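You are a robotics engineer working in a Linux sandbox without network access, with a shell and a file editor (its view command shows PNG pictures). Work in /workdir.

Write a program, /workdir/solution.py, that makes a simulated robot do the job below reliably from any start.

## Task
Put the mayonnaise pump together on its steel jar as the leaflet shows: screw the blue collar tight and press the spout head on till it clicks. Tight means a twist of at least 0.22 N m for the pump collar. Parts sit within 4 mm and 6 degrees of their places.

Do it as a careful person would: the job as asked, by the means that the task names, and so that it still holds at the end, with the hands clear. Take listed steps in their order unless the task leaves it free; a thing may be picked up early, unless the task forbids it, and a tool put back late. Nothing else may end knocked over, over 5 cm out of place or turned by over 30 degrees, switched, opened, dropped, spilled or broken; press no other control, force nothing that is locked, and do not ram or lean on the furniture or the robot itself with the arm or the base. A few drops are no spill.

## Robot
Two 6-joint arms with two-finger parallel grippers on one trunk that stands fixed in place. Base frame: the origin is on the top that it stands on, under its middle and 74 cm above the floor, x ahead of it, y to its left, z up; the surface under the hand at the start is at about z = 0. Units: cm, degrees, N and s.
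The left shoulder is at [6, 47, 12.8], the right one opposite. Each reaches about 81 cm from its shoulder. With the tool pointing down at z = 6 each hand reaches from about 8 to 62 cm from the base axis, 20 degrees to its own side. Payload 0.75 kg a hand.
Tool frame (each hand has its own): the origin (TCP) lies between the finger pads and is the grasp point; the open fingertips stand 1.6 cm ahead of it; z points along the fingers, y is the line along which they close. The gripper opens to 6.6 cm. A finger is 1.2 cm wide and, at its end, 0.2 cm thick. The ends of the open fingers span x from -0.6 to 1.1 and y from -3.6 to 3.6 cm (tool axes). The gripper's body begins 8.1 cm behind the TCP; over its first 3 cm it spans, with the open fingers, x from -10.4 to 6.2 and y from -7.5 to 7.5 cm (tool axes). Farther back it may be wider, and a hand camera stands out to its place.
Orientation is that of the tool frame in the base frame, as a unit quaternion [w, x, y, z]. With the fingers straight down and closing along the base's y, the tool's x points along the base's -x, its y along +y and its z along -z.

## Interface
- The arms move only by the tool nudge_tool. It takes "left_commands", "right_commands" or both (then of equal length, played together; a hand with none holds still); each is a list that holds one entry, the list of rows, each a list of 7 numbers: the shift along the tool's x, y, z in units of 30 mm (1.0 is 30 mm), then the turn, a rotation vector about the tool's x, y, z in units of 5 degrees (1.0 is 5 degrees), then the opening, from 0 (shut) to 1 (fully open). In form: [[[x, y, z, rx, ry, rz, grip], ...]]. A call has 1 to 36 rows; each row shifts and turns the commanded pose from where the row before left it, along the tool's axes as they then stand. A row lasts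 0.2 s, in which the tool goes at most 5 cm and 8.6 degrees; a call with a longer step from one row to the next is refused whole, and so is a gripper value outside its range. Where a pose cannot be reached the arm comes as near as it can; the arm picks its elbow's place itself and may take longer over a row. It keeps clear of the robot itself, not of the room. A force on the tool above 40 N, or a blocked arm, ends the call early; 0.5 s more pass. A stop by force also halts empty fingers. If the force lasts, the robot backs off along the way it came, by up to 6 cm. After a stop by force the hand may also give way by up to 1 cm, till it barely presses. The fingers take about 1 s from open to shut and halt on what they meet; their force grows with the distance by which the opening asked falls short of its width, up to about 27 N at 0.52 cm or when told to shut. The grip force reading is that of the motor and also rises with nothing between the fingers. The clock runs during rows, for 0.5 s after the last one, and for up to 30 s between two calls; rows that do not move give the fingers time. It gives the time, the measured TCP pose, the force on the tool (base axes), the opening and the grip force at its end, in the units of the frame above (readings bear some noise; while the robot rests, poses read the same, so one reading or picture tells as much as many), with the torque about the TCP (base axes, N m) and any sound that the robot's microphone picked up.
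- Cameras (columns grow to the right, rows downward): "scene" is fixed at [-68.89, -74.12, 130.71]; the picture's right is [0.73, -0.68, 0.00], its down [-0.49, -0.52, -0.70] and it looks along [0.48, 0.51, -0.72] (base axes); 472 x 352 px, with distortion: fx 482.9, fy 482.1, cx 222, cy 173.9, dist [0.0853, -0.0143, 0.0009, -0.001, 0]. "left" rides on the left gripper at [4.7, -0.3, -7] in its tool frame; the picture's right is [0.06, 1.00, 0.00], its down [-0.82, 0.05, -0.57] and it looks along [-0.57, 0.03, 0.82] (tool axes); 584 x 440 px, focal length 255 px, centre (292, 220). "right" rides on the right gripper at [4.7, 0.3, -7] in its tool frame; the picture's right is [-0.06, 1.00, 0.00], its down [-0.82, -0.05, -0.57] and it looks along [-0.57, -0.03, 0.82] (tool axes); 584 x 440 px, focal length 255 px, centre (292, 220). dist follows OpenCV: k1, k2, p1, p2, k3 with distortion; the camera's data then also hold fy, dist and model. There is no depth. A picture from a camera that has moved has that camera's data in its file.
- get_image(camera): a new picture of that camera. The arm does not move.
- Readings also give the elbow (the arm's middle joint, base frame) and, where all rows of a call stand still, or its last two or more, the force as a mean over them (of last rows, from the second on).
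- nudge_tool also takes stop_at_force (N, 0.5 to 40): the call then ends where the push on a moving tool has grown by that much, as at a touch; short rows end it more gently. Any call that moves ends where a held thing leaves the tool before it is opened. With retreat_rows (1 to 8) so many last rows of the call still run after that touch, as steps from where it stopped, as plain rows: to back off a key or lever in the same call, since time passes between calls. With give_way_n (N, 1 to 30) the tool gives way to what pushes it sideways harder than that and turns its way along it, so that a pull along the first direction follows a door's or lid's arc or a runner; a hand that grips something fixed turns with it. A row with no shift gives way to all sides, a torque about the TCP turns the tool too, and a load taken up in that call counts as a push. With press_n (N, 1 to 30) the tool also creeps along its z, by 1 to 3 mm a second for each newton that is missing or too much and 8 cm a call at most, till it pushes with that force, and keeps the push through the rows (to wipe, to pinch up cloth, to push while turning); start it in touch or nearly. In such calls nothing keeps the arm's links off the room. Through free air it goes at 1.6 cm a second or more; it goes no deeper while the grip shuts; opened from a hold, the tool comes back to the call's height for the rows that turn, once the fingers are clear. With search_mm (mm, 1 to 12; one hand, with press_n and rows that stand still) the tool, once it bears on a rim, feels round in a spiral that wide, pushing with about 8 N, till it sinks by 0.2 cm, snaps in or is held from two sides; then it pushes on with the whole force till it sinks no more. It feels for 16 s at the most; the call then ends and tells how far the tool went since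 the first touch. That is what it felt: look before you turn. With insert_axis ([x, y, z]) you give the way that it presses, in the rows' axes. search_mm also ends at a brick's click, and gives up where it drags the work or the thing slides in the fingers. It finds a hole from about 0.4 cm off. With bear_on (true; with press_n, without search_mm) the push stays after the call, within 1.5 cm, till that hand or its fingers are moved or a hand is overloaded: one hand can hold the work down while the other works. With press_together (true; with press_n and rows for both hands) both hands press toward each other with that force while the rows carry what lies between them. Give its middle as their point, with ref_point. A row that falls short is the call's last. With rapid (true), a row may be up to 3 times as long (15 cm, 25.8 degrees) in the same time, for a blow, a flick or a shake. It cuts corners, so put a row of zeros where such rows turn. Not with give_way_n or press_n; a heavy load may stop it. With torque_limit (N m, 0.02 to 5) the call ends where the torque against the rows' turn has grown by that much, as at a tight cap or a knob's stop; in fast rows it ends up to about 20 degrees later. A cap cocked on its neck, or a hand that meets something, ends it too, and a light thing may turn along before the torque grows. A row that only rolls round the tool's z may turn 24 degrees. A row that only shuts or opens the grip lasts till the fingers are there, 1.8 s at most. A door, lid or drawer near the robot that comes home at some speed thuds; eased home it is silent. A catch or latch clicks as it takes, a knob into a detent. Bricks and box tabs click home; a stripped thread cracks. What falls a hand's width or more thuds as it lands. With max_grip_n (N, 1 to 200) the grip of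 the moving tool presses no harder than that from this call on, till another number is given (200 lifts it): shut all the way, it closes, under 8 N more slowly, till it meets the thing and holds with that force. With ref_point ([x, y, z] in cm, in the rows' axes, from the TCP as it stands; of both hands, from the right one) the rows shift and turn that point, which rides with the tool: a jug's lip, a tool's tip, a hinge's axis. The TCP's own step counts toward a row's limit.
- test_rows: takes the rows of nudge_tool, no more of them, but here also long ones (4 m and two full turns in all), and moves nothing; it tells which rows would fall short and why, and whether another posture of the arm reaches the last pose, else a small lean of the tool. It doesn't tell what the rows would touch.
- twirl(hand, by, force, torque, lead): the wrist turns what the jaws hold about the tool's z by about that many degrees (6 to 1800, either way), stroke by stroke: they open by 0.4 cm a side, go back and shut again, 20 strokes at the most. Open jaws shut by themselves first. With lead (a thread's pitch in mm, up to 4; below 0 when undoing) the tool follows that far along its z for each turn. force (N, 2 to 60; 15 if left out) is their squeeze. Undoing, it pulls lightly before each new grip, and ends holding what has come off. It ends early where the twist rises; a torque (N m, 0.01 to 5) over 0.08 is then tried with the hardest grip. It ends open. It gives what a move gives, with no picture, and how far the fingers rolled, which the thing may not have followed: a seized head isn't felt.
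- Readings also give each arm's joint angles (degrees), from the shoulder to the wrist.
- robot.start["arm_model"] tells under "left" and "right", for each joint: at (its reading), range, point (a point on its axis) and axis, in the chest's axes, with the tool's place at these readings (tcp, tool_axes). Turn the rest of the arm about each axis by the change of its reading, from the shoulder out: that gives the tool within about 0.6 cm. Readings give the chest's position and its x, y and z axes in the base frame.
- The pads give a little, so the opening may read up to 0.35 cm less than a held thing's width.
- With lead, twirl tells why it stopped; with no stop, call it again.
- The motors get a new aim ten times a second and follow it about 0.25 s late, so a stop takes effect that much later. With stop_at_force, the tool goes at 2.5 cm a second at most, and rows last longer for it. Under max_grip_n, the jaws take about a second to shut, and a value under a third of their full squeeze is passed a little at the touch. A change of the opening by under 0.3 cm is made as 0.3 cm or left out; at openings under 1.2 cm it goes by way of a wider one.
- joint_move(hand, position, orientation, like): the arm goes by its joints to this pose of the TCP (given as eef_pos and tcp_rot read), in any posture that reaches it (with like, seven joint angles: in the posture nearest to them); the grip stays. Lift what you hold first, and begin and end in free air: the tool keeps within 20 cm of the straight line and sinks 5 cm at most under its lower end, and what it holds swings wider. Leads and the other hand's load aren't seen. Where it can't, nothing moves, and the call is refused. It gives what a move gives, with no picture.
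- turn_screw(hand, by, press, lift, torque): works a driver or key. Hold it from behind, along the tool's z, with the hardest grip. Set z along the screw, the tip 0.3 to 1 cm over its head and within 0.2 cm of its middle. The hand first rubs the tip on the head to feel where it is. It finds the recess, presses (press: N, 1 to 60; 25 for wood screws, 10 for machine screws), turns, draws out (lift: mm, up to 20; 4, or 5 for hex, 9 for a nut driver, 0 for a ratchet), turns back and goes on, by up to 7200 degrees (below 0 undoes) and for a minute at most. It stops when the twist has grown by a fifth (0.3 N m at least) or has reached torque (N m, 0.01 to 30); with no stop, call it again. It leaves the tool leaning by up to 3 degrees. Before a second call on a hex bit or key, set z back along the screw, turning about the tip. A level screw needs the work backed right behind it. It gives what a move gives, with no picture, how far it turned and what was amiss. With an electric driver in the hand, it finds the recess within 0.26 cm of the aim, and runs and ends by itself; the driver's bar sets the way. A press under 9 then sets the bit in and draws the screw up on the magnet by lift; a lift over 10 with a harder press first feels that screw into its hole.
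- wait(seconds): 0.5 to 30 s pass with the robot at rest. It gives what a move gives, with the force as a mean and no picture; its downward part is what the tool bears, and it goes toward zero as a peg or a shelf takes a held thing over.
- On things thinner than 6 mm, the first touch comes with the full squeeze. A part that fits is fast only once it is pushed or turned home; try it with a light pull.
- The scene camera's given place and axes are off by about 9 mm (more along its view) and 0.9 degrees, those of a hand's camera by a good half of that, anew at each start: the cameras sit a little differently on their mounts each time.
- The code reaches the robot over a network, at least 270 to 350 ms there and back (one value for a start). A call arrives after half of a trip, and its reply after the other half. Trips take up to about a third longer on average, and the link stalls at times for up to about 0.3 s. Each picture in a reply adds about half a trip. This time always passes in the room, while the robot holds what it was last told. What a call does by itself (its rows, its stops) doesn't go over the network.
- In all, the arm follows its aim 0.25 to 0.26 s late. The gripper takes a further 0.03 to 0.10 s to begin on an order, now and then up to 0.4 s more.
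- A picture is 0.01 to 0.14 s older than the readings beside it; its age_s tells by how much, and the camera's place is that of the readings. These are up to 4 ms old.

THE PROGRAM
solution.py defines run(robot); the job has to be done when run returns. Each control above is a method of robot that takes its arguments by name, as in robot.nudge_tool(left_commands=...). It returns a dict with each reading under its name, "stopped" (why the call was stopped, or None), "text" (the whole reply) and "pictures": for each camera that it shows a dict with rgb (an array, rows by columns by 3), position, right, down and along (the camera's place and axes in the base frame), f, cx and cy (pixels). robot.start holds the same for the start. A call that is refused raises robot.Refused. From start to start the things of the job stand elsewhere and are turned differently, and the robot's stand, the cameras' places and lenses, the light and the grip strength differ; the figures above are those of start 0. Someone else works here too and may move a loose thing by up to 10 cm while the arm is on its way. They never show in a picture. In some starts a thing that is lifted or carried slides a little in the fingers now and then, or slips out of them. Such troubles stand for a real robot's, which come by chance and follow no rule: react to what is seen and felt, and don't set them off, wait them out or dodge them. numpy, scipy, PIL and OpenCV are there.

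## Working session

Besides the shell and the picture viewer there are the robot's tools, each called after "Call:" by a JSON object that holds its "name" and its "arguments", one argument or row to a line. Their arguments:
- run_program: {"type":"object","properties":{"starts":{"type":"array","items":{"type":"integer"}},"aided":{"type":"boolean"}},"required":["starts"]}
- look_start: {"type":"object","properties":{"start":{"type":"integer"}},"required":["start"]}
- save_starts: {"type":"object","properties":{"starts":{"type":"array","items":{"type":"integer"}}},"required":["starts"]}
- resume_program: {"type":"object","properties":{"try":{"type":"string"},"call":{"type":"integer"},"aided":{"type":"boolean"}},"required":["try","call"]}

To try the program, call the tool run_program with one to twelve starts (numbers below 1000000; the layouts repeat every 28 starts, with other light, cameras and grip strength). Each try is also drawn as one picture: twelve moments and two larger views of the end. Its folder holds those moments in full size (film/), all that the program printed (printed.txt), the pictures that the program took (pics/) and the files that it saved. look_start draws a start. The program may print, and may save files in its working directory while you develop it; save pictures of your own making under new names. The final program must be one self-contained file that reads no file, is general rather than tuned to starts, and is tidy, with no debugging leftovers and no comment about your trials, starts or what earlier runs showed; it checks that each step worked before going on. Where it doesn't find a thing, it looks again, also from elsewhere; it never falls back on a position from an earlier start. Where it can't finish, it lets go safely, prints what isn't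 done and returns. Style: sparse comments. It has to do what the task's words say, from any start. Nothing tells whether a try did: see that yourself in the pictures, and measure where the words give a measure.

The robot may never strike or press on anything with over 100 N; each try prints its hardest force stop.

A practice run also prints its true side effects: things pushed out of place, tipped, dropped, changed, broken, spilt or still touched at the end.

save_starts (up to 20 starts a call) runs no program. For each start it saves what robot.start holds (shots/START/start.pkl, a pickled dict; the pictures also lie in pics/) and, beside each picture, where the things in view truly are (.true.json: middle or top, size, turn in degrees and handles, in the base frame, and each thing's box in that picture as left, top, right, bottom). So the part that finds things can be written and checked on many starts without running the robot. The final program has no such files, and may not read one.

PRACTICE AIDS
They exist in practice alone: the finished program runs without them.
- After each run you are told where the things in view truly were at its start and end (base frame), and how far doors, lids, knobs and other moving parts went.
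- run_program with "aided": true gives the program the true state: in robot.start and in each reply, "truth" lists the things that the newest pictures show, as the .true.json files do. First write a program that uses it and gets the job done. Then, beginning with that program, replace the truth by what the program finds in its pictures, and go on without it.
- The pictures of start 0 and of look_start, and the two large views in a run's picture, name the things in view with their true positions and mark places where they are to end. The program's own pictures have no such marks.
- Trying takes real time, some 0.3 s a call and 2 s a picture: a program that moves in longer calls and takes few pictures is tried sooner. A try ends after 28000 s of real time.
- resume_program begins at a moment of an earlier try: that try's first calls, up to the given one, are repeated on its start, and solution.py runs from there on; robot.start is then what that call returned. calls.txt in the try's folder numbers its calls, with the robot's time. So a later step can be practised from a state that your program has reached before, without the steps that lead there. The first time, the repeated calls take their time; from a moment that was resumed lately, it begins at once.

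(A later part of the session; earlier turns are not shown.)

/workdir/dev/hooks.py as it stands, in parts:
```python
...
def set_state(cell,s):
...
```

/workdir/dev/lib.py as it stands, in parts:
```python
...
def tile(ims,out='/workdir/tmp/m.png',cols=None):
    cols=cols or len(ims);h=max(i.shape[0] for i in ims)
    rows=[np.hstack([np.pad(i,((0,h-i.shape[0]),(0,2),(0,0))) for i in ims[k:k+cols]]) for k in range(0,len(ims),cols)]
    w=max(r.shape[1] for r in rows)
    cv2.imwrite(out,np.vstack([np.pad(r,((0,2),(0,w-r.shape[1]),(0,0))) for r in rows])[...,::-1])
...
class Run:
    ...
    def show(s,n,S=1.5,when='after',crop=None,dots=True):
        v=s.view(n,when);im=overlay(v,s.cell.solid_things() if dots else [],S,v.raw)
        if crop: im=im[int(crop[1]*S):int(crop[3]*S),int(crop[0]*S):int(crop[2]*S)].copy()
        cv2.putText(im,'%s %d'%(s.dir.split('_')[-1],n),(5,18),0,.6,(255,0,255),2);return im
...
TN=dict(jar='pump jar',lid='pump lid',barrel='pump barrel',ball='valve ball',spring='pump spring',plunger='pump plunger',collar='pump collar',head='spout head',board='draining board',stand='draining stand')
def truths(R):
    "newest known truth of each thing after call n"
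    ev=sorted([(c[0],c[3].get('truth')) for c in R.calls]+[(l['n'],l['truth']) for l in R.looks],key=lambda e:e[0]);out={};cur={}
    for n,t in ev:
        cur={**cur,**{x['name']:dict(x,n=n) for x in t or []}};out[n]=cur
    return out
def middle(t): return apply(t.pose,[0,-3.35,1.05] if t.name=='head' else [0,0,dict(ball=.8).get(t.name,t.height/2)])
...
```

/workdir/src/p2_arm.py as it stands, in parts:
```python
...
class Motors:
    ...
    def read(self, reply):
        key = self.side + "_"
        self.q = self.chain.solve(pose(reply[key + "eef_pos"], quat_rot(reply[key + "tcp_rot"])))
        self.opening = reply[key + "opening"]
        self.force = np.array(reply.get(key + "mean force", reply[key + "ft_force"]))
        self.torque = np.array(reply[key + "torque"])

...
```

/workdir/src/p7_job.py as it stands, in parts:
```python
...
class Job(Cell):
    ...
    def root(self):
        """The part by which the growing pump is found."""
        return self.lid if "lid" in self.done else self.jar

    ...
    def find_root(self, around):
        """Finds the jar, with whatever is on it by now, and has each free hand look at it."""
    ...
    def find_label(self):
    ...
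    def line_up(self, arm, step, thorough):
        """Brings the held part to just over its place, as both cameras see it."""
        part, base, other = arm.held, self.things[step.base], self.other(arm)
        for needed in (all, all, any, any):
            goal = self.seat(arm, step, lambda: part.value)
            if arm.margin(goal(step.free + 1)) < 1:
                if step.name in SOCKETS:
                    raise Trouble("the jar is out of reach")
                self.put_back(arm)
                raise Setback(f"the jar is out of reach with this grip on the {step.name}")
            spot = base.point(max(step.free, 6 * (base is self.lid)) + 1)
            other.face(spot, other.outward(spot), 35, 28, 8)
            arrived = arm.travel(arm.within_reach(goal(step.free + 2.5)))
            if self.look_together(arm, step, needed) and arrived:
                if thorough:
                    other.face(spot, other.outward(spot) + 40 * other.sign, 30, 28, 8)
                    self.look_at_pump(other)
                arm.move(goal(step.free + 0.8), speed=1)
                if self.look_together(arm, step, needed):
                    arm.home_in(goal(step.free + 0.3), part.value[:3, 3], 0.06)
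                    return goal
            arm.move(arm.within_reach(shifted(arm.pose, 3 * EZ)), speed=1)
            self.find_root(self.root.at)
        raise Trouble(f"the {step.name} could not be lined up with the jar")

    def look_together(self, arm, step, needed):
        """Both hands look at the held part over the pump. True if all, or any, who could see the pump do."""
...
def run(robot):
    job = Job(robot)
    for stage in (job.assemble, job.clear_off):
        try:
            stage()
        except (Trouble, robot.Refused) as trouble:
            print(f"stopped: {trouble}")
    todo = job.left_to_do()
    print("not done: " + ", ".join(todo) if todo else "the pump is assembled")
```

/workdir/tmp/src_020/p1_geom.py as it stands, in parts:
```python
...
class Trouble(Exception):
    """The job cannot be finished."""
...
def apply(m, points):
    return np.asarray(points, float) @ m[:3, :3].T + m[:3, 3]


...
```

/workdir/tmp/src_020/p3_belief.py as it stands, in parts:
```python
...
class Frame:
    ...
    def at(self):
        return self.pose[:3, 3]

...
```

Call:
{"name": "run_program", "arguments": {
  "starts": [92,95,96,94,97,98,101],
  "aided": true
}}

```text
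start 92: the program ran to its end; ended at 1131 s after 514 calls; force stops 0; side effects: mayo head is still touched; picture: runs/031_start92/film.png
truly, at the start (base frame, cm): pump jar middle [18.6, -1.8, 5.2], turned -104.0 degrees; pump lid middle [19.2, 30.7, 2.5], turned -82.0 degrees; pump barrel middle [20.0, -23.0, 6.5], turned -90.0 degrees; valve ball middle [13.5, -17.0, 2.4], turned -90.0 degrees; pump spring middle [20.0, -17.0, 3.3], turned -90.0 degrees; pump plunger middle [13.5, -23.0, 3.8], turned -90.0 degrees; pump collar middle [9.3, 29.3, 1.9], turned -82.0 degrees; spout head middle [17.3, 19.8, 1.9], turned -82.0 degrees; mayonnaise pump leaflet middle [45.9, -1.0, 13.3], turned -101.0 degrees; draining stand middle [17.0, -20.0, 2.7], turned -90.0 degrees; draining board middle [16.7, 26.8, 0.4], turned -82.0 degrees
truly, at the end (base frame, cm): pump jar middle [18.5, -1.7, 5.2], turned -105.0 degrees; pump lid middle [18.5, -1.8, 11.2], turned -106.0 degrees; pump plunger middle [18.6, -1.7, 15.3], turned -85.0 degrees; pump collar middle [18.5, -1.8, 13.0], turned 16.0 degrees; spout head middle [16.0, 29.0, 25.1], turned -115.0 degrees; draining board middle [16.7, 26.8, 0.4], turned -82.0 degrees; draining stand middle [16.8, -20.0, 2.7], turned -89.0 degrees; mayonnaise pump leaflet middle [45.9, -1.0, 13.3], turned -101.0 degrees
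[50] SHOVE lid [ 5.1  -1.91  0.  ]
[61] found jar [18.41 -1.89  0.01] yaw 76.7 lean 0.0
[98] SHOVE barrel [-6.7   4.04  0.  ]
[109] found lid [18.48 -1.91  9.5 ] yaw 76.7 lean 0.0
[143] SHOVE stand-ball [ 1.15 -5.5   0.  ]
the ball is not where it was; trying again
[197] SHOVE spring [2.71 4.57 0.  ]
[210] found lid [18.49 -2.07  9.5 ] yaw 76.8 lean 0.0
[291] SHOVE collar [-2.73 -5.85  0.  ]
the jar is out of reach with this grip on the collar; trying again
[331] found lid [18.6  -1.89  9.5 ] yaw -13.3 lean 0.0
[442] SHOVE head [ 5.16 -3.95  0.  ]
the jar is out of reach with this grip on the head; trying again
the head slid in the fingers; trying again
[508] found lid [18.46 -1.71  9.5 ] yaw 74.8 lean 0.0
[513] in bring
    goal = self.line_up(arm, step, attempt > 0 or step.name == "lid")
  File "solution.py", line 1697, in g
    r=f(s,*a,**k)
  File "solution.py", line 1697, in g
    r=f(s,*a,**k)
  File "solution.py", line 1356, in line_up
    goal = self.seat(arm, step, lambda: part.value)
  File "solution.py", line 1226, in seat
    turn = 90 * round((self.label + 90 - yaw_of(base.pose)) / 90)
                       ~~~~~~~~~~~^~~~
TypeError: unsupported operand type(s) for +: 'NoneType' and 'int'

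start 95: the program ran to its end; ended at 1080 s after 488 calls; force stops 0; side effects: none; picture: runs/031_start95/film.png
truly, at the start (base frame, cm): pump jar middle [17.1, -0.2, 5.2], turned -62.0 degrees; pump lid middle [18.8, 30.5, 2.5], turned -85.0 degrees; pump barrel middle [20.0, -23.0, 6.5], turned -90.0 degrees; valve ball middle [13.5, -17.0, 2.4], turned -90.0 degrees; pump spring middle [20.0, -17.0, 3.3], turned -90.0 degrees; pump plunger middle [13.5, -23.0, 3.8], turned -90.0 degrees; pump collar middle [8.8, 29.7, 1.9], turned -85.0 degrees; spout head middle [16.3, 19.7, 1.9], turned -85.0 degrees; mayonnaise pump leaflet middle [47.3, -1.7, 13.3], turned -84.0 degrees; draining stand middle [17.0, -20.0, 2.7], turned -90.0 degrees; draining board middle [16.1, 26.7, 0.4], turned -85.0 degrees
truly, at the end (base frame, cm): pump jar middle [17.1, -0.1, 5.2], turned -64.0 degrees; pump lid middle [17.1, 0.0, 11.2], turned -154.0 degrees; pump plunger middle [17.1, 0.0, 15.3], turned -85.0 degrees; pump collar middle [17.1, 0.0, 13.0], turned -96.0 degrees; spout head middle [14.1, -1.5, 18.1], turned -64.0 degrees; draining board middle [16.1, 26.7, 0.4], turned -85.0 degrees; draining stand middle [17.0, -20.0, 2.7], turned -90.0 degrees; mayonnaise pump leaflet middle [47.3, -1.7, 13.3], turned -84.0 degrees
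[58] SHOVE lid [2.58 4.45 0.  ]
[69] found jar [17.53 -0.21  0.01] yaw 27.6 lean 0.0
[104] SHOVE barrel [ 4.83 -5.71  0.  ]
[115] found lid [17.71  0.05  9.49] yaw 27.0 lean 0.0
[150] SHOVE stand-ball [ 1.38 -6.16  0.  ]
the ball is not where it was; trying again
[208] SHOVE spring [4.79 2.22 0.  ]
[221] found lid [17.81  0.08  9.49] yaw 27.1 lean 0.0
[309] SHOVE collar [ 5.78 -0.8   0.  ]
[320] found lid [17.68 -0.12  9.49] yaw 27.3 lean 0.0
[447] SHOVE head [-6.53  0.08  0.  ]
[460] found lid [17.86  0.1   9.5 ] yaw 25.0 lean 0.0

start 96: the program ran to its end; ended at 1132 s after 510 calls; force stops 0; side effects: mayo head is still touched; picture: runs/031_start96/film.png
truly, at the start (base frame, cm): pump jar middle [14.0, -7.5, 5.2], turned -67.0 degrees; pump lid middle [12.5, 22.2, 2.5], turned -89.0 degrees; pump barrel middle [14.5, -28.1, 6.5], turned -87.0 degrees; valve ball middle [7.7, -22.5, 2.4], turned -87.0 degrees; pump spring middle [14.2, -22.2, 3.3], turned -87.0 degrees; pump plunger middle [8.0, -28.5, 3.8], turned -87.0 degrees; pump collar middle [2.5, 22.1, 1.9], turned -89.0 degrees; spout head middle [9.2, 11.6, 1.9], turned -89.0 degrees; draining stand middle [11.3, -25.3, 2.7], turned -87.0 degrees; mayonnaise pump leaflet middle [38.1, 5.5, 13.3], turned -84.0 degrees
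truly, at the end (base frame, cm): pump jar middle [14.0, -7.5, 5.2], turned -67.0 degrees; pump lid middle [14.0, -7.6, 11.2], turned -67.0 degrees; pump plunger middle [14.0, -7.7, 15.3], turned -100.0 degrees; pump collar middle [14.0, -7.6, 13.0], turned -78.0 degrees; spout head middle [16.0, -28.5, 25.3], turned -65.0 degrees; draining stand middle [11.2, -25.3, 2.7], turned -87.0 degrees; draining board middle [9.6, 18.7, 0.4], turned -90.0 degrees; mayonnaise pump leaflet middle [38.1, 5.5, 13.3], turned -84.0 degrees
[55] SHOVE lid [-2.4   6.01  0.  ]
[66] found jar [13.79 -7.66  0.01] yaw 23.4 lean 0.0
[119] SHOVE barrel [4.81 6.29 0.  ]
[130] found lid [13.83 -7.49  9.5 ] yaw 23.3 lean 0.0
[166] SHOVE stand-ball [ 3.04 -6.32  0.  ]
the ball is not where it was; trying again
[233] SHOVE spring [-2.24  8.39  0.  ]
[244] found lid [13.83 -7.38  9.5 ] yaw 23.1 lean 0.0
[319] SHOVE collar [4.57 2.81 0.  ]
[330] found lid [13.77 -7.63  9.5 ] yaw 23.7 lean 0.0
the collar slid in the fingers; trying again
[493] SHOVE head [-0.92  6.9   0.  ]
[505] found lid [13.82 -7.47  9.5 ] yaw 23.0 lean 0.0
[509] in bring
    goal = self.line_up(arm, step, attempt > 0 or step.name == "lid")
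  File "solution.py", line 1697, in g
    r=f(s,*a,**k)
  File "solution.py", line 1697, in g
    r=f(s,*a,**k)
  File "solution.py", line 1356, in line_up
    goal = self.seat(arm, step, lambda: part.value)
  File "solution.py", line 1226, in seat
    turn = 90 * round((self.label + 90 - yaw_of(base.pose)) / 90)
                       ~~~~~~~~~~~^~~~
TypeError: unsupported operand type(s) for +: 'NoneType' and 'int'

start 94: the program ran to its end; ended at 543 s after 231 calls; force stops 0; side effects: none; picture: runs/031_start94/film.png
truly, at the start (base frame, cm): pump jar middle [13.7, -7.4, 5.2], turned -102.0 degrees; pump lid middle [14.4, 24.9, 2.5], turned -96.0 degrees; pump barrel middle [14.5, -28.1, 6.5], turned -89.0 degrees; valve ball middle [7.8, -22.3, 2.4], turned -89.0 degrees; pump spring middle [14.3, -22.1, 3.3], turned -89.0 degrees; pump plunger middle [8.0, -28.3, 3.8], turned -89.0 degrees; pump collar middle [4.4, 25.9, 1.9], turned -96.0 degrees; spout head middle [9.9, 14.8, 1.9], turned -96.0 degrees; draining stand middle [11.4, -25.2, 2.7], turned -89.0 degrees; green t-shirt middle [34.2, -72.8, 4.4], its own corners (two of the hem, then the upper outer ends) [[24.7, -73.7, 0.5], [35.2, -70.8, 0.2], [26.1, -85.7, 1.2], [27.2, -66.8, 0.1]], the middle of its top edge [45.3, -76.0, 0.5], 12% lying open
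truly, at the end (base frame, cm): pump jar middle [13.7, -7.4, 5.2], turned -102.0 degrees; pump lid middle [13.7, -7.5, 11.2], turned -103.0 degrees; pump barrel middle [13.7, -7.6, 8.1], turned -83.0 degrees; pump spring middle [13.8, -7.5, 9.8], turned -73.0 degrees; pump plunger middle [8.0, -28.3, 3.8], turned -88.0 degrees; pump collar middle [4.4, 25.9, 1.9], turned -96.0 degrees; spout head middle [9.9, 14.8, 1.9], turned -96.0 degrees; draining stand middle [11.4, -25.2, 2.7], turned -88.0 degrees; draining board middle [11.0, 21.7, 0.4], turned -96.0 degrees; mayonnaise pump leaflet middle [34.4, 2.9, 13.3], turned -88.0 degrees
[54] SHOVE lid [4.66 2.32 0.  ]
[65] found jar [13.49 -7.55  0.  ] yaw 77.6 lean 0.0
[90] SHOVE stand-barrel [ 4.   -3.88  0.  ]
the barrel is not where it was; trying again
[152] SHOVE ball [0.33 5.29 0.  ]
[163] found lid [13.32 -7.44  9.5 ] yaw 77.1 lean 0.0
[228] SHOVE stand-plunger [-0.35 -5.91  0.  ]
[228] TROUBLE the plunger is out of reach
[230] NOT DONE ['fit the plunger', 'fit the collar', 'fit the head', 'screw the collar tight']

start 97: the program ran to its end; ended at 1064 s after 460 calls; force stops 0; side effects: none; picture: runs/031_start97/film.png
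truly, at the start (base frame, cm): pump jar middle [17.0, 4.5, 5.2], turned -103.0 degrees; pump lid middle [19.8, 29.5, 2.5], turned -88.0 degrees; pump barrel middle [20.0, -23.0, 6.5], turned -90.0 degrees; valve ball middle [13.5, -17.0, 2.4], turned -90.0 degrees; pump spring middle [20.0, -17.0, 3.3], turned -90.0 degrees; pump plunger middle [13.5, -23.0, 3.8], turned -90.0 degrees; pump collar middle [9.8, 29.1, 1.9], turned -88.0 degrees; spout head middle [16.9, 18.8, 1.9], turned -88.0 degrees; mayonnaise pump leaflet middle [47.2, -5.8, 13.3], turned -75.0 degrees; draining stand middle [17.0, -20.0, 2.7], turned -90.0 degrees; draining board middle [16.9, 25.8, 0.4], turned -88.0 degrees
truly, at the end (base frame, cm): pump jar middle [17.0, 4.4, 5.2], turned -103.0 degrees; pump lid middle [17.1, 4.3, 11.2], turned -103.0 degrees; pump plunger middle [17.1, 4.3, 15.3], turned -81.0 degrees; pump collar middle [17.1, 4.3, 13.0], turned -99.0 degrees; spout head middle [13.8, 5.1, 18.1], turned -104.0 degrees; draining board middle [16.9, 25.8, 0.4], turned -88.0 degrees; draining stand middle [16.9, -20.0, 2.7], turned -90.0 degrees; mayonnaise pump leaflet middle [47.2, -5.8, 13.3], turned -75.0 degrees
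[49] SHOVE lid [6.77 1.08 0.  ]
[63] found jar [17.12  4.34 -0.  ] yaw 77.6 lean 0.0
[90] SHOVE stand-barrel [ 0.61 -7.13  0.  ]
the barrel is not where it was; trying again
[156] SHOVE ball [ 6.27 -2.3   0.  ]
[167] found lid [17.16  4.39  9.5 ] yaw 77.0 lean 0.0
[221] SHOVE stand-plunger [ 1.05 -6.35  0.  ]
the plunger is not where it was; trying again
[250] SHOVE plunger [ 4.13 -5.09  0.  ]
[261] found lid [17.18  4.38  9.5 ] yaw 77.0 lean 0.0
[325] SHOVE screw [3.6  3.56 0.  ]
the jar is not where it was; trying again
[338] found lid [17.18  4.43  9.5 ] yaw 76.8 lean 0.0

start 98: the program ran to its end; ended at 1116 s after 489 calls; force stops 0; side effects: none; picture: runs/031_start98/film.png
truly, at the start (base frame, cm): pump jar middle [13.6, 2.6, 5.2], turned -54.0 degrees; pump lid middle [14.6, 27.2, 2.5], turned -99.0 degrees; pump barrel middle [15.0, -23.0, 6.5], turned -90.0 degrees; valve ball middle [8.5, -17.0, 2.4], turned -90.0 degrees; pump spring middle [15.0, -17.0, 3.3], turned -90.0 degrees; pump plunger middle [8.5, -23.0, 3.8], turned -90.0 degrees; pump collar middle [4.7, 28.8, 1.9], turned -99.0 degrees; spout head middle [9.7, 17.4, 1.9], turned -99.0 degrees; mayonnaise pump leaflet middle [40.7, 7.8, 13.3], turned -100.0 degrees; draining stand middle [12.0, -20.0, 2.7], turned -90.0 degrees; draining board middle [11.1, 24.2, 0.4], turned -99.0 degrees
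truly, at the end (base frame, cm): pump jar middle [13.6, 2.6, 5.2], turned -55.0 degrees; pump lid middle [13.6, 2.5, 11.2], turned -145.0 degrees; pump collar middle [13.6, 2.5, 13.0], turned -100.0 degrees; spout head middle [10.8, 0.6, 18.2], turned -55.0 degrees; draining board middle [11.1, 24.2, 0.4], turned -99.0 degrees; draining stand middle [11.9, -19.9, 2.7], turned -90.0 degrees; mayonnaise pump leaflet middle [40.7, 7.8, 13.3], turned -100.0 degrees
[54] SHOVE lid [ 8.09 -4.1   0.  ]
[67] found jar [13.98  2.62 -0.  ] yaw 35.8 lean 0.0
[106] SHOVE barrel [ 5.32 -0.26  0.  ]
[117] found lid [13.94  2.65  9.5 ] yaw 35.6 lean 0.0
[138] lowered barrel False [ 0.24  0.13 -2.98] lean 0.9 yaw -24.7 F [-0.4 -1.7  2.3]
[140] slid_home barrel False [ 0.24  0.33 -2.68] lean 3.7 yaw -24.6
[170] SHOVE stand-ball [-1.4  -8.16  0.  ]
the ball is not where it was; trying again
[237] SHOVE spring [5.31 3.16 0.  ]
[248] found lid [13.83  2.57  9.51] yaw 35.1 lean 0.0
[322] SHOVE collar [-1.98  4.61  0.  ]
[334] found lid [13.86  2.46  9.5 ] yaw 35.3 lean 0.0
[450] SHOVE head [6.48 4.04 0.  ]
[461] found lid [13.91  2.5   9.49] yaw 34.7 lean 0.0

start 101: the program ran to its end; ended at 1087 s after 457 calls; force stops 0; side effects: none; picture: runs/031_start101/film.png
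truly, at the start (base frame, cm): pump jar middle [13.0, -0.4, 5.2], turned -90.0 degrees; pump lid middle [13.9, 24.4, 2.5], turned -84.0 degrees; pump barrel middle [15.0, -28.0, 6.5], turned -90.0 degrees; valve ball middle [8.5, -22.0, 2.4], turned -90.0 degrees; pump spring middle [15.0, -22.0, 3.3], turned -90.0 degrees; pump plunger middle [8.5, -28.0, 3.8], turned -90.0 degrees; pump collar middle [4.0, 23.4, 1.9], turned -84.0 degrees; spout head middle [11.6, 13.6, 1.9], turned -84.0 degrees; mayonnaise pump leaflet middle [41.2, -0.6, 13.3], turned -96.0 degrees; draining board middle [11.3, 20.6, 0.4], turned -84.0 degrees; green t-shirt middle [34.2, -72.8, 4.4], its own corners (two of the hem, then the upper outer ends) [[24.7, -73.7, 0.5], [35.2, -70.8, 0.2], [26.1, -85.7, 1.2], [27.2, -66.8, 0.1]], the middle of its top edge [45.3, -76.0, 0.5], 12% lying open; draining stand middle [12.0, -25.0, 2.7], turned -90.0 degrees
truly, at the end (base frame, cm): pump jar middle [13.0, -0.4, 5.2], turned -91.0 degrees; pump lid middle [13.0, -0.3, 11.2], turned -91.0 degrees; pump plunger middle [13.0, -0.3, 15.3], turned -60.0 degrees; pump collar middle [13.0, -0.3, 13.0], turned -78.0 degrees; spout head middle [9.7, -0.2, 18.1], turned -91.0 degrees; draining stand middle [12.0, -25.1, 2.7], turned -89.0 degrees; draining board middle [11.3, 20.6, 0.4], turned -84.0 degrees; mayonnaise pump leaflet middle [41.2, -0.6, 13.3], turned -96.0 degrees
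[49] SHOVE lid [-0.29 -7.07  0.  ]
[60] found jar [12.48 -0.31  0.  ] yaw 0.3 lean 0.0
[99] SHOVE barrel [5.82 1.01 0.  ]
[110] found lid [12.44 -0.26  9.5 ] yaw 89.1 lean 0.0
[145] SHOVE stand-ball [-0.79 -5.92  0.  ]
the ball is not where it was; trying again
[206] SHOVE spring [ 4.94 -5.13  0.  ]
[217] found lid [12.39 -0.35  9.5 ] yaw -0.4 lean 0.0
[285] SHOVE collar [ 9.35 -0.48  0.  ]
[300] found lid [12.38 -0.46  9.5 ] yaw 89.9 lean 0.0
[417] SHOVE head [7.63 0.32 0.  ]
[428] found lid [12.4  -0.32  9.5 ] yaw 90.0 lean 0.0
```

```bash
cd /workdir && python3 - <<'E'
def edit(p,pairs):
    s=open(p).read()
    for a,b in pairs:
        assert s.count(a)==1,(a,s.count(a));s=s.replace(a,b)
    open(p,'w').write(s)
edit('src/p7_job.py',[
("""            self.find_root(self.root.at)
        raise Trouble(f"the {step.name} could not be lined up""","""            self.find_root(self.root.at)
            if step.name == "head":
                self.find_label()
        raise Trouble(f"the {step.name} could not be lined up"""),
("        except (Trouble, robot.Refused) as trouble:","        except Exception as trouble:"),
])
E
sed -n '/SHOVE barrel/,/== ball/p' runs/031_start98/log.txt | cut -c1-200 | tail -22; sed -n '/SHOVE collar/,/SETBACK/p' runs/031_start96/log.txt | cut -c1-200
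cd dev; cat > tr.py <<'E'
from lib import *
R=Run(sys.argv[1]);a,b=int(sys.argv[2]),int(sys.argv[3]);side=sys.argv[4];T=truths(R)
for n,k,kw,r,aims in R.calls:
    if a<=n<=b: print(n,r[side+'_eef_pos'],r[side+'_ft_force'],r[side+'_opening'],r['stopped'] or '',r.get('heard') or '',*['%s %s t%s'%(k,T[n][TN[k]]['centre'],T[n][TN[k]].get('tilt')) for k in sys.argv[5:]])
E
python3 tr.py 031_start98 126 156 right barrel lid
```

```text
[119] look left left hand 0.86/86 board 1.00/41 lid 0.98/102 barrel 0.70/23 barrel 0.86/30
[121] look left left hand 0.88/88 board 1.00/54 lid 0.99/108 barrel 0.00/0 barrel 0.32/7
[125] look right stand 0.00/0 board 0.88/46 lid 0.94/63 barrel 0.75/73 barrel 0.76/74
[126] look left left hand 0.84/84 board 0.00/0 lid 0.97/85 barrel 0.79/60 barrel 0.75/55
[128] look right stand 0.00/0 board 0.86/49 lid 0.95/59 barrel 0.74/72 barrel 0.73/71
[129] look left left hand 0.84/84 board 0.00/0 lid 0.95/78 barrel 0.76/56 barrel 0.81/61
[132] lined [-0.04  0.04  3.62] lean 0.2 yaw -24.3 in hand [-0.04  0.04  1.25] [-0.42  0.01 -0.91]
[138] lowered barrel False [ 0.24  0.13 -2.98] lean 0.9 yaw -24.7 F [-0.4 -1.7  2.3]
[139] look right stand 0.00/0 board 0.91/32 lid 0.85/51 lid 0.85/51 barrel 0.81/60 barrel 0.80/59
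[140] look left left hand 0.83/83 board 0.00/0 lid 0.86/55 lid 0.80/52 barrel 0.64/54 barrel 0.84/71
[140] slid_home barrel False [ 0.24  0.33 -2.68] lean 3.7 yaw -24.6
[143] look right board 0.87/47 stand 0.00/0 lid 0.91/52 barrel 0.91/85
[144] look left left hand 0.82/82 board 0.00/0 lid 0.99/90 barrel 0.84/59 barrel 0.79/55
[146] look left left hand 0.88/88 board 1.00/41 lid 0.99/89 barrel 0.80/56 barrel 0.87/60
[148] look right board 0.98/44 stand 0.00/0 lid 0.97/62 barrel 0.96/89
[149] look left left hand 0.88/88 board 1.00/40 lid 0.96/80 barrel 0.81/51 barrel 0.84/53
[157] lined [ 0.03 -0.05  3.83] lean 0.2 yaw -24.3 in hand [ 0.51 -0.    0.73] [-0.34  0.   -0.94]
[164] lowered barrel True [ 0.1  -0.02 -6.14] lean 0.3 yaw -24.3 F [ 0.1 -7.6 -1.1]
[169] look right right hand 0.85/85 board 0.96/95 stand 0.00/0 lid 0.96/55 barrel 0.95/72
[170] look left left hand 0.83/83 board 1.00/53 lid 0.97/37 barrel 0.96/71
[170] inspected barrel [ 0.01  0.   -7.14] lean 0.2 yaw -24.3
[170] == ball 0 t=418
[319] SHOVE collar [4.57 2.81 0.  ]
[319] look left board 0.59/20 collar 1.00/55
[322] look left stand 0.43/9 board 0.00/0 lid 0.06/2 lid 0.14/5 collar 1.00/54
[323] look right right hand 0.72/72 stand 0.00/0 lid 0.10/4 lid 0.13/5 collar 0.98/46
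[326] find lid
[328] look right right hand 0.87/87 stand 0.00/0 lid 0.97/73 lid 0.97/73 lid 0.97/73 lid 0.97/73
[330] look right right hand 0.81/81 stand 0.00/0 lid 0.92/46
[330] found lid [13.77 -7.63  9.5 ] yaw 23.7 lean 0.0
[332] look right right hand 0.79/79 stand 1.00/31 lid 0.97/34 barrel 0.85/52 plunger 0.88/53 collar 0.00/0 collar 0.00/0
[334] look right right hand 0.91/91 stand 1.00/34 lid 0.91/30 barrel 0.81/50 plunger 0.87/52 plunger 0.92/55 collar 0.00/0 collar 0.00/0
[339] look left stand 1.00/13 board 0.00/0 lid 0.14/5 lid 0.38/14 collar 1.00/53
[340] look right right hand 0.83/83 stand 0.00/0 lid 0.97/39 barrel 0.88/53 plunger 0.85/50 plunger 0.85/50 collar 0.23/12 collar 1.00/51
[353] SETBACK the collar slid in the fingers
127 [13.48, 2.1, 25.29] [-0.2, 3.6, -1.0] 3.59   barrel [13.5, 2.4, 19.4] t5 lid [13.6, 2.5, 11.2] t0
130 [13.68, 2.06, 24.92] [0.1, 3.5, -0.2] 3.59   barrel [13.7, 2.4, 19.0] t5 lid [13.6, 2.5, 11.2] t0
131 [13.69, 2.06, 24.94] [0.5, 7.8, 2.7] 3.59   barrel [13.7, 2.4, 19.0] t5 lid [13.6, 2.5, 11.2] t0
132 [13.61, 2.06, 24.95] [-0.9, 2.3, -0.7] 3.59   barrel [13.6, 2.4, 19.0] t5 lid [13.6, 2.5, 11.2] t0
133 [13.8, 2.13, 24.42] [2.3, 11.4, 3.6] 3.59   barrel [13.8, 2.5, 18.5] t6 lid [13.6, 2.5, 11.2] t0
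134 [13.68, 2.05, 23.88] [2.2, 9.4, 2.7] 3.59   barrel [13.7, 2.4, 18.0] t6 lid [13.6, 2.5, 11.2] t0
135 [13.73, 2.03, 23.3] [1.8, 4.1, 1.3] 3.59   barrel [13.7, 2.4, 17.4] t6 lid [13.6, 2.5, 11.2] t0
136 [13.66, 1.92, 21.9] [-0.5, -2.6, -2.2] 3.59   barrel [13.6, 2.3, 16.0] t5 lid [13.6, 2.5, 11.2] t0
137 [13.68, 1.98, 20.38] [1.0, 5.1, 3.0] 3.59   barrel [13.6, 2.4, 14.5] t6 lid [13.6, 2.5, 11.2] t0
138 [13.65, 2.05, 18.36] [-0.4, -1.7, 2.3] 3.59   barrel [13.6, 2.4, 12.5] t5 lid [13.6, 2.5, 11.2] t0
141 [13.81, 2.38, 26.13] [-1.1, -4.7, -4.8] 3.59   barrel [13.8, 2.3, 20.2] t2 lid [13.6, 2.5, 11.2] t0
142 [13.73, 2.42, 27.16] [-0.7, -5.8, -3.6] 3.59   barrel [13.7, 2.3, 21.2] t2 lid [13.6, 2.5, 11.2] t0
145 [13.7, 2.45, 27.2] [-0.3, -3.4, -2.5] 3.59   barrel [13.7, 2.4, 21.3] t2 lid [13.6, 2.5, 11.2] t0
147 [13.77, 2.71, 25.24] [-1.2, -1.8, -0.9] 3.59   barrel [13.7, 2.4, 19.3] t1 lid [13.6, 2.5, 11.2] t0
150 [13.75, 2.79, 24.93] [1.5, 7.3, 2.5] 3.59   barrel [13.7, 2.5, 19.0] t1 lid [13.6, 2.5, 11.2] t0
151 [13.74, 2.79, 24.93] [2.0, 7.2, 1.7] 3.59   barrel [13.7, 2.5, 19.0] t1 lid [13.6, 2.5, 11.2] t0
152 [13.62, 2.8, 24.89] [1.1, 3.8, 0.8] 3.59   barrel [13.6, 2.5, 19.0] t1 lid [13.6, 2.5, 11.2] t0
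153 [13.57, 2.75, 24.88] [0.7, 0.4, -2.9] 3.59   barrel [13.5, 2.5, 19.0] t1 lid [13.6, 2.5, 11.2] t0
154 [13.6, 2.74, 24.89] [0.7, 1.3, -2.1] 3.59   barrel [13.5, 2.4, 19.0] t1 lid [13.6, 2.5, 11.2] t0
155 [13.59, 2.7, 24.89] [-0.1, -5.8, -5.6] 3.59   barrel [13.5, 2.4, 19.0] t1 lid [13.6, 2.5, 11.2] t0
156 [13.71, 2.73, 24.94] [1.0, -1.2, -1.5] 3.59   barrel [13.7, 2.4, 19.0] t1 lid [13.6, 2.5, 11.2] t0
```

```bash
cd /workdir/dev && python3 tr.py 031_start96 318 346 left collar lid; cat > t96.py <<'E'
from lib import *
R=Run('031_start96');T=truths(R);c=R.cell
for n in (319,322,323,332,334,339,340):
    for w in ('before','after'):
        set_state(c,R.by[n][w]);print(n,w,'col',middle(c.things['collar']),'true',T[n]['pump collar']['centre'],'in hand',apply(c.things['collar'].value,[0,0,1.15]),'off',c.left.tool.value[:6],'lid',c.lid.at[:2])
tile([R.show(n,1.0) for n in (339,340)],cols=2)
E
python3 t96.py
```

```text
318 [1.55, 21.36, 7.08] [-0.7, -4.8, -2.3] 4.81   collar [2.2, 22.2, 6.2] t1 lid [14.0, -7.7, 11.2] t0
320 [1.55, 21.35, 7.1] [-0.7, -3.3, -1.5] 4.81   collar [2.2, 22.2, 6.3] t0 lid [14.0, -7.7, 11.2] t0
321 [17.77, -5.85, 22.51] [-2.9, 15.1, -7.3] 4.81   collar [18.1, -5.1, 21.6] t2 lid [14.0, -7.7, 11.2] t0
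324 [17.76, -5.9, 25.58] [-2.9, 17.8, -9.3] 4.81   collar [18.1, -5.1, 24.7] t2 lid [14.0, -7.7, 11.2] t0
325 [18.59, 26.7, 25.84] [1.8, -6.5, 5.1] 4.81   collar [18.6, 27.4, 25.2] t10 lid [14.0, -7.7, 11.2] t0
326 [18.59, 26.73, 25.81] [1.5, -2.1, 0.6] 4.81   collar [18.6, 27.5, 25.2] t10 lid [14.0, -7.7, 11.2] t0
327 [18.59, 26.75, 25.81] [0.6, -2.8, 0.8] 4.81   collar [18.6, 27.5, 25.2] t10 lid [14.0, -7.7, 11.2] t0
329 [18.59, 26.76, 25.8] [-0.3, -1.9, 0.5] 4.81   collar [18.6, 27.5, 25.2] t10 lid [14.0, -7.7, 11.2] t0
331 [18.59, 26.77, 25.8] [0.4, -2.0, 0.1] 4.81   collar [18.6, 27.5, 25.2] t10 lid [14.0, -7.7, 11.2] t0
333 [18.6, 26.78, 25.81] [0.7, -1.3, 0.5] 4.81   collar [18.6, 27.5, 25.2] t10 lid [14.0, -7.7, 11.2] t0
335 [18.6, 26.79, 25.81] [-0.3, -0.9, -0.2] 4.77   collar [18.6, 27.6, 25.2] t10 lid [14.0, -7.7, 11.2] t0
336 [18.6, 26.8, 25.82] [-0.6, -0.8, 0.8] 4.77   collar [18.6, 27.6, 25.2] t10 lid [14.0, -7.7, 11.2] t0
337 [14.48, -8.61, 21.42] [-0.3, -0.1, -0.9] 4.77   collar [14.8, -7.8, 20.5] t2 lid [14.0, -7.7, 11.2] t0
338 [13.66, -8.22, 23.16] [-0.5, 7.8, -5.0] 4.77   collar [14.0, -7.5, 22.3] t1 lid [14.0, -7.7, 11.2] t0
341 [13.41, -6.13, 27.64] [-1.6, 15.8, -6.9] 4.77   collar [13.8, -5.4, 26.8] t0 lid [14.0, -7.7, 11.2] t0
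342 [1.71, 21.95, 10.78] [-1.8, 3.5, 0.0] 4.77   collar [2.4, 22.8, 10.0] t0 lid [14.0, -7.7, 11.2] t0
343 [2.06, 21.39, 8.7] [0.4, 0.3, 0.6] 4.77   collar [2.7, 22.2, 7.9] t0 lid [14.0, -7.7, 11.2] t0
344 [1.73, 21.59, 7.78] [1.3, 3.7, 0.3] 4.77   collar [2.4, 22.4, 7.0] t1 lid [14.0, -7.7, 11.2] t0
345 [1.75, 21.43, 6.65] [-0.7, 2.3, -0.8] 4.77   collar [2.4, 22.3, 5.8] t0 lid [14.0, -7.7, 11.2] t0
346 [1.76, 21.45, 5.45] [-1.7, -1.8, -1.0] 4.77   collar [2.4, 22.3, 4.6] t0 lid [14.0, -7.7, 11.2] t0
319 before col [ 1.88 22.29  6.27] true [2.2, 22.2, 6.3] in hand [0.45 0.02 0.59] off [ 0.17 -0.59  0.58  0.37  1.3   2.33] lid [13.82 -7.62]
319 after col [ 1.87 22.28  6.25] true [2.2, 22.2, 6.3] in hand [0.45 0.01 0.61] off [ 0.17 -0.6   0.57  0.37  1.3   2.33] lid [18.39 -4.82]
322 before col [17.86 -4.95 21.59] true [18.1, -5.1, 21.6] in hand [0.45 0.01 0.61] off [ 0.17 -0.6   0.57  0.37  1.3   2.33] lid [18.39 -4.82]
322 after col [17.86 -4.95 21.57] true [18.1, -5.1, 21.6] in hand [0.44 0.01 0.62] off [ 0.17 -0.6   0.57  0.37  1.3   2.33] lid [18.39 -4.82]
323 before col [17.86 -4.95 21.57] true [18.1, -5.1, 21.7] in hand [0.44 0.01 0.62] off [ 0.17 -0.6   0.57  0.37  1.3   2.33] lid [18.39 -4.82]
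323 after col [17.87 -4.93 21.6 ] true [18.1, -5.1, 21.7] in hand [0.44 0.01 0.62] off [ 0.17 -0.59  0.57  0.36  1.3   2.34] lid [18.4  -4.82]
332 before col [18.18 27.76 25.12] true [18.6, 27.5, 25.2] in hand [0.44 0.01 0.62] off [ 0.17 -0.59  0.57  0.36  1.3   2.34] lid [13.77 -7.63]
332 after col [18.18 27.76 25.12] true [18.6, 27.5, 25.2] in hand [0.44 0.01 0.62] off [ 0.17 -0.59  0.58  0.36  1.3   2.34] lid [13.8  -7.58]
334 before col [18.19 27.77 25.13] true [18.6, 27.5, 25.2] in hand [0.44 0.01 0.62] off [ 0.17 -0.59  0.58  0.36  1.3   2.34] lid [13.8  -7.58]
334 after col [18.19 27.77 25.13] true [18.6, 27.5, 25.2] in hand [0.44 0.01 0.62] off [ 0.18 -0.6   0.59  0.36  1.3   2.34] lid [13.81 -7.59]
339 before col [13.85 -7.36 22.2 ] true [14.0, -7.3, 22.9] in hand [0.44 0.01 0.62] off [ 0.18 -0.6   0.59  0.36  1.3   2.34] lid [13.81 -7.59]
339 after col [13.7  -7.43 22.28] true [14.0, -7.3, 22.9] in hand [0.45 0.01 0.61] off [ 0.16 -0.59  0.58  0.35  1.3   2.33] lid [13.8  -7.58]
340 before col [13.7  -7.43 22.28] true [14.0, -7.3, 23.0] in hand [0.45 0.01 0.61] off [ 0.16 -0.59  0.58  0.35  1.3   2.33] lid [13.8  -7.58]
340 after col [13.77 -7.35 23.16] true [14.0, -7.3, 23.0] in hand [ 0.35  0.03 -0.19] off [ 0.19 -0.57  0.57  0.34  1.3   2.36] lid [13.79 -7.59]
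```

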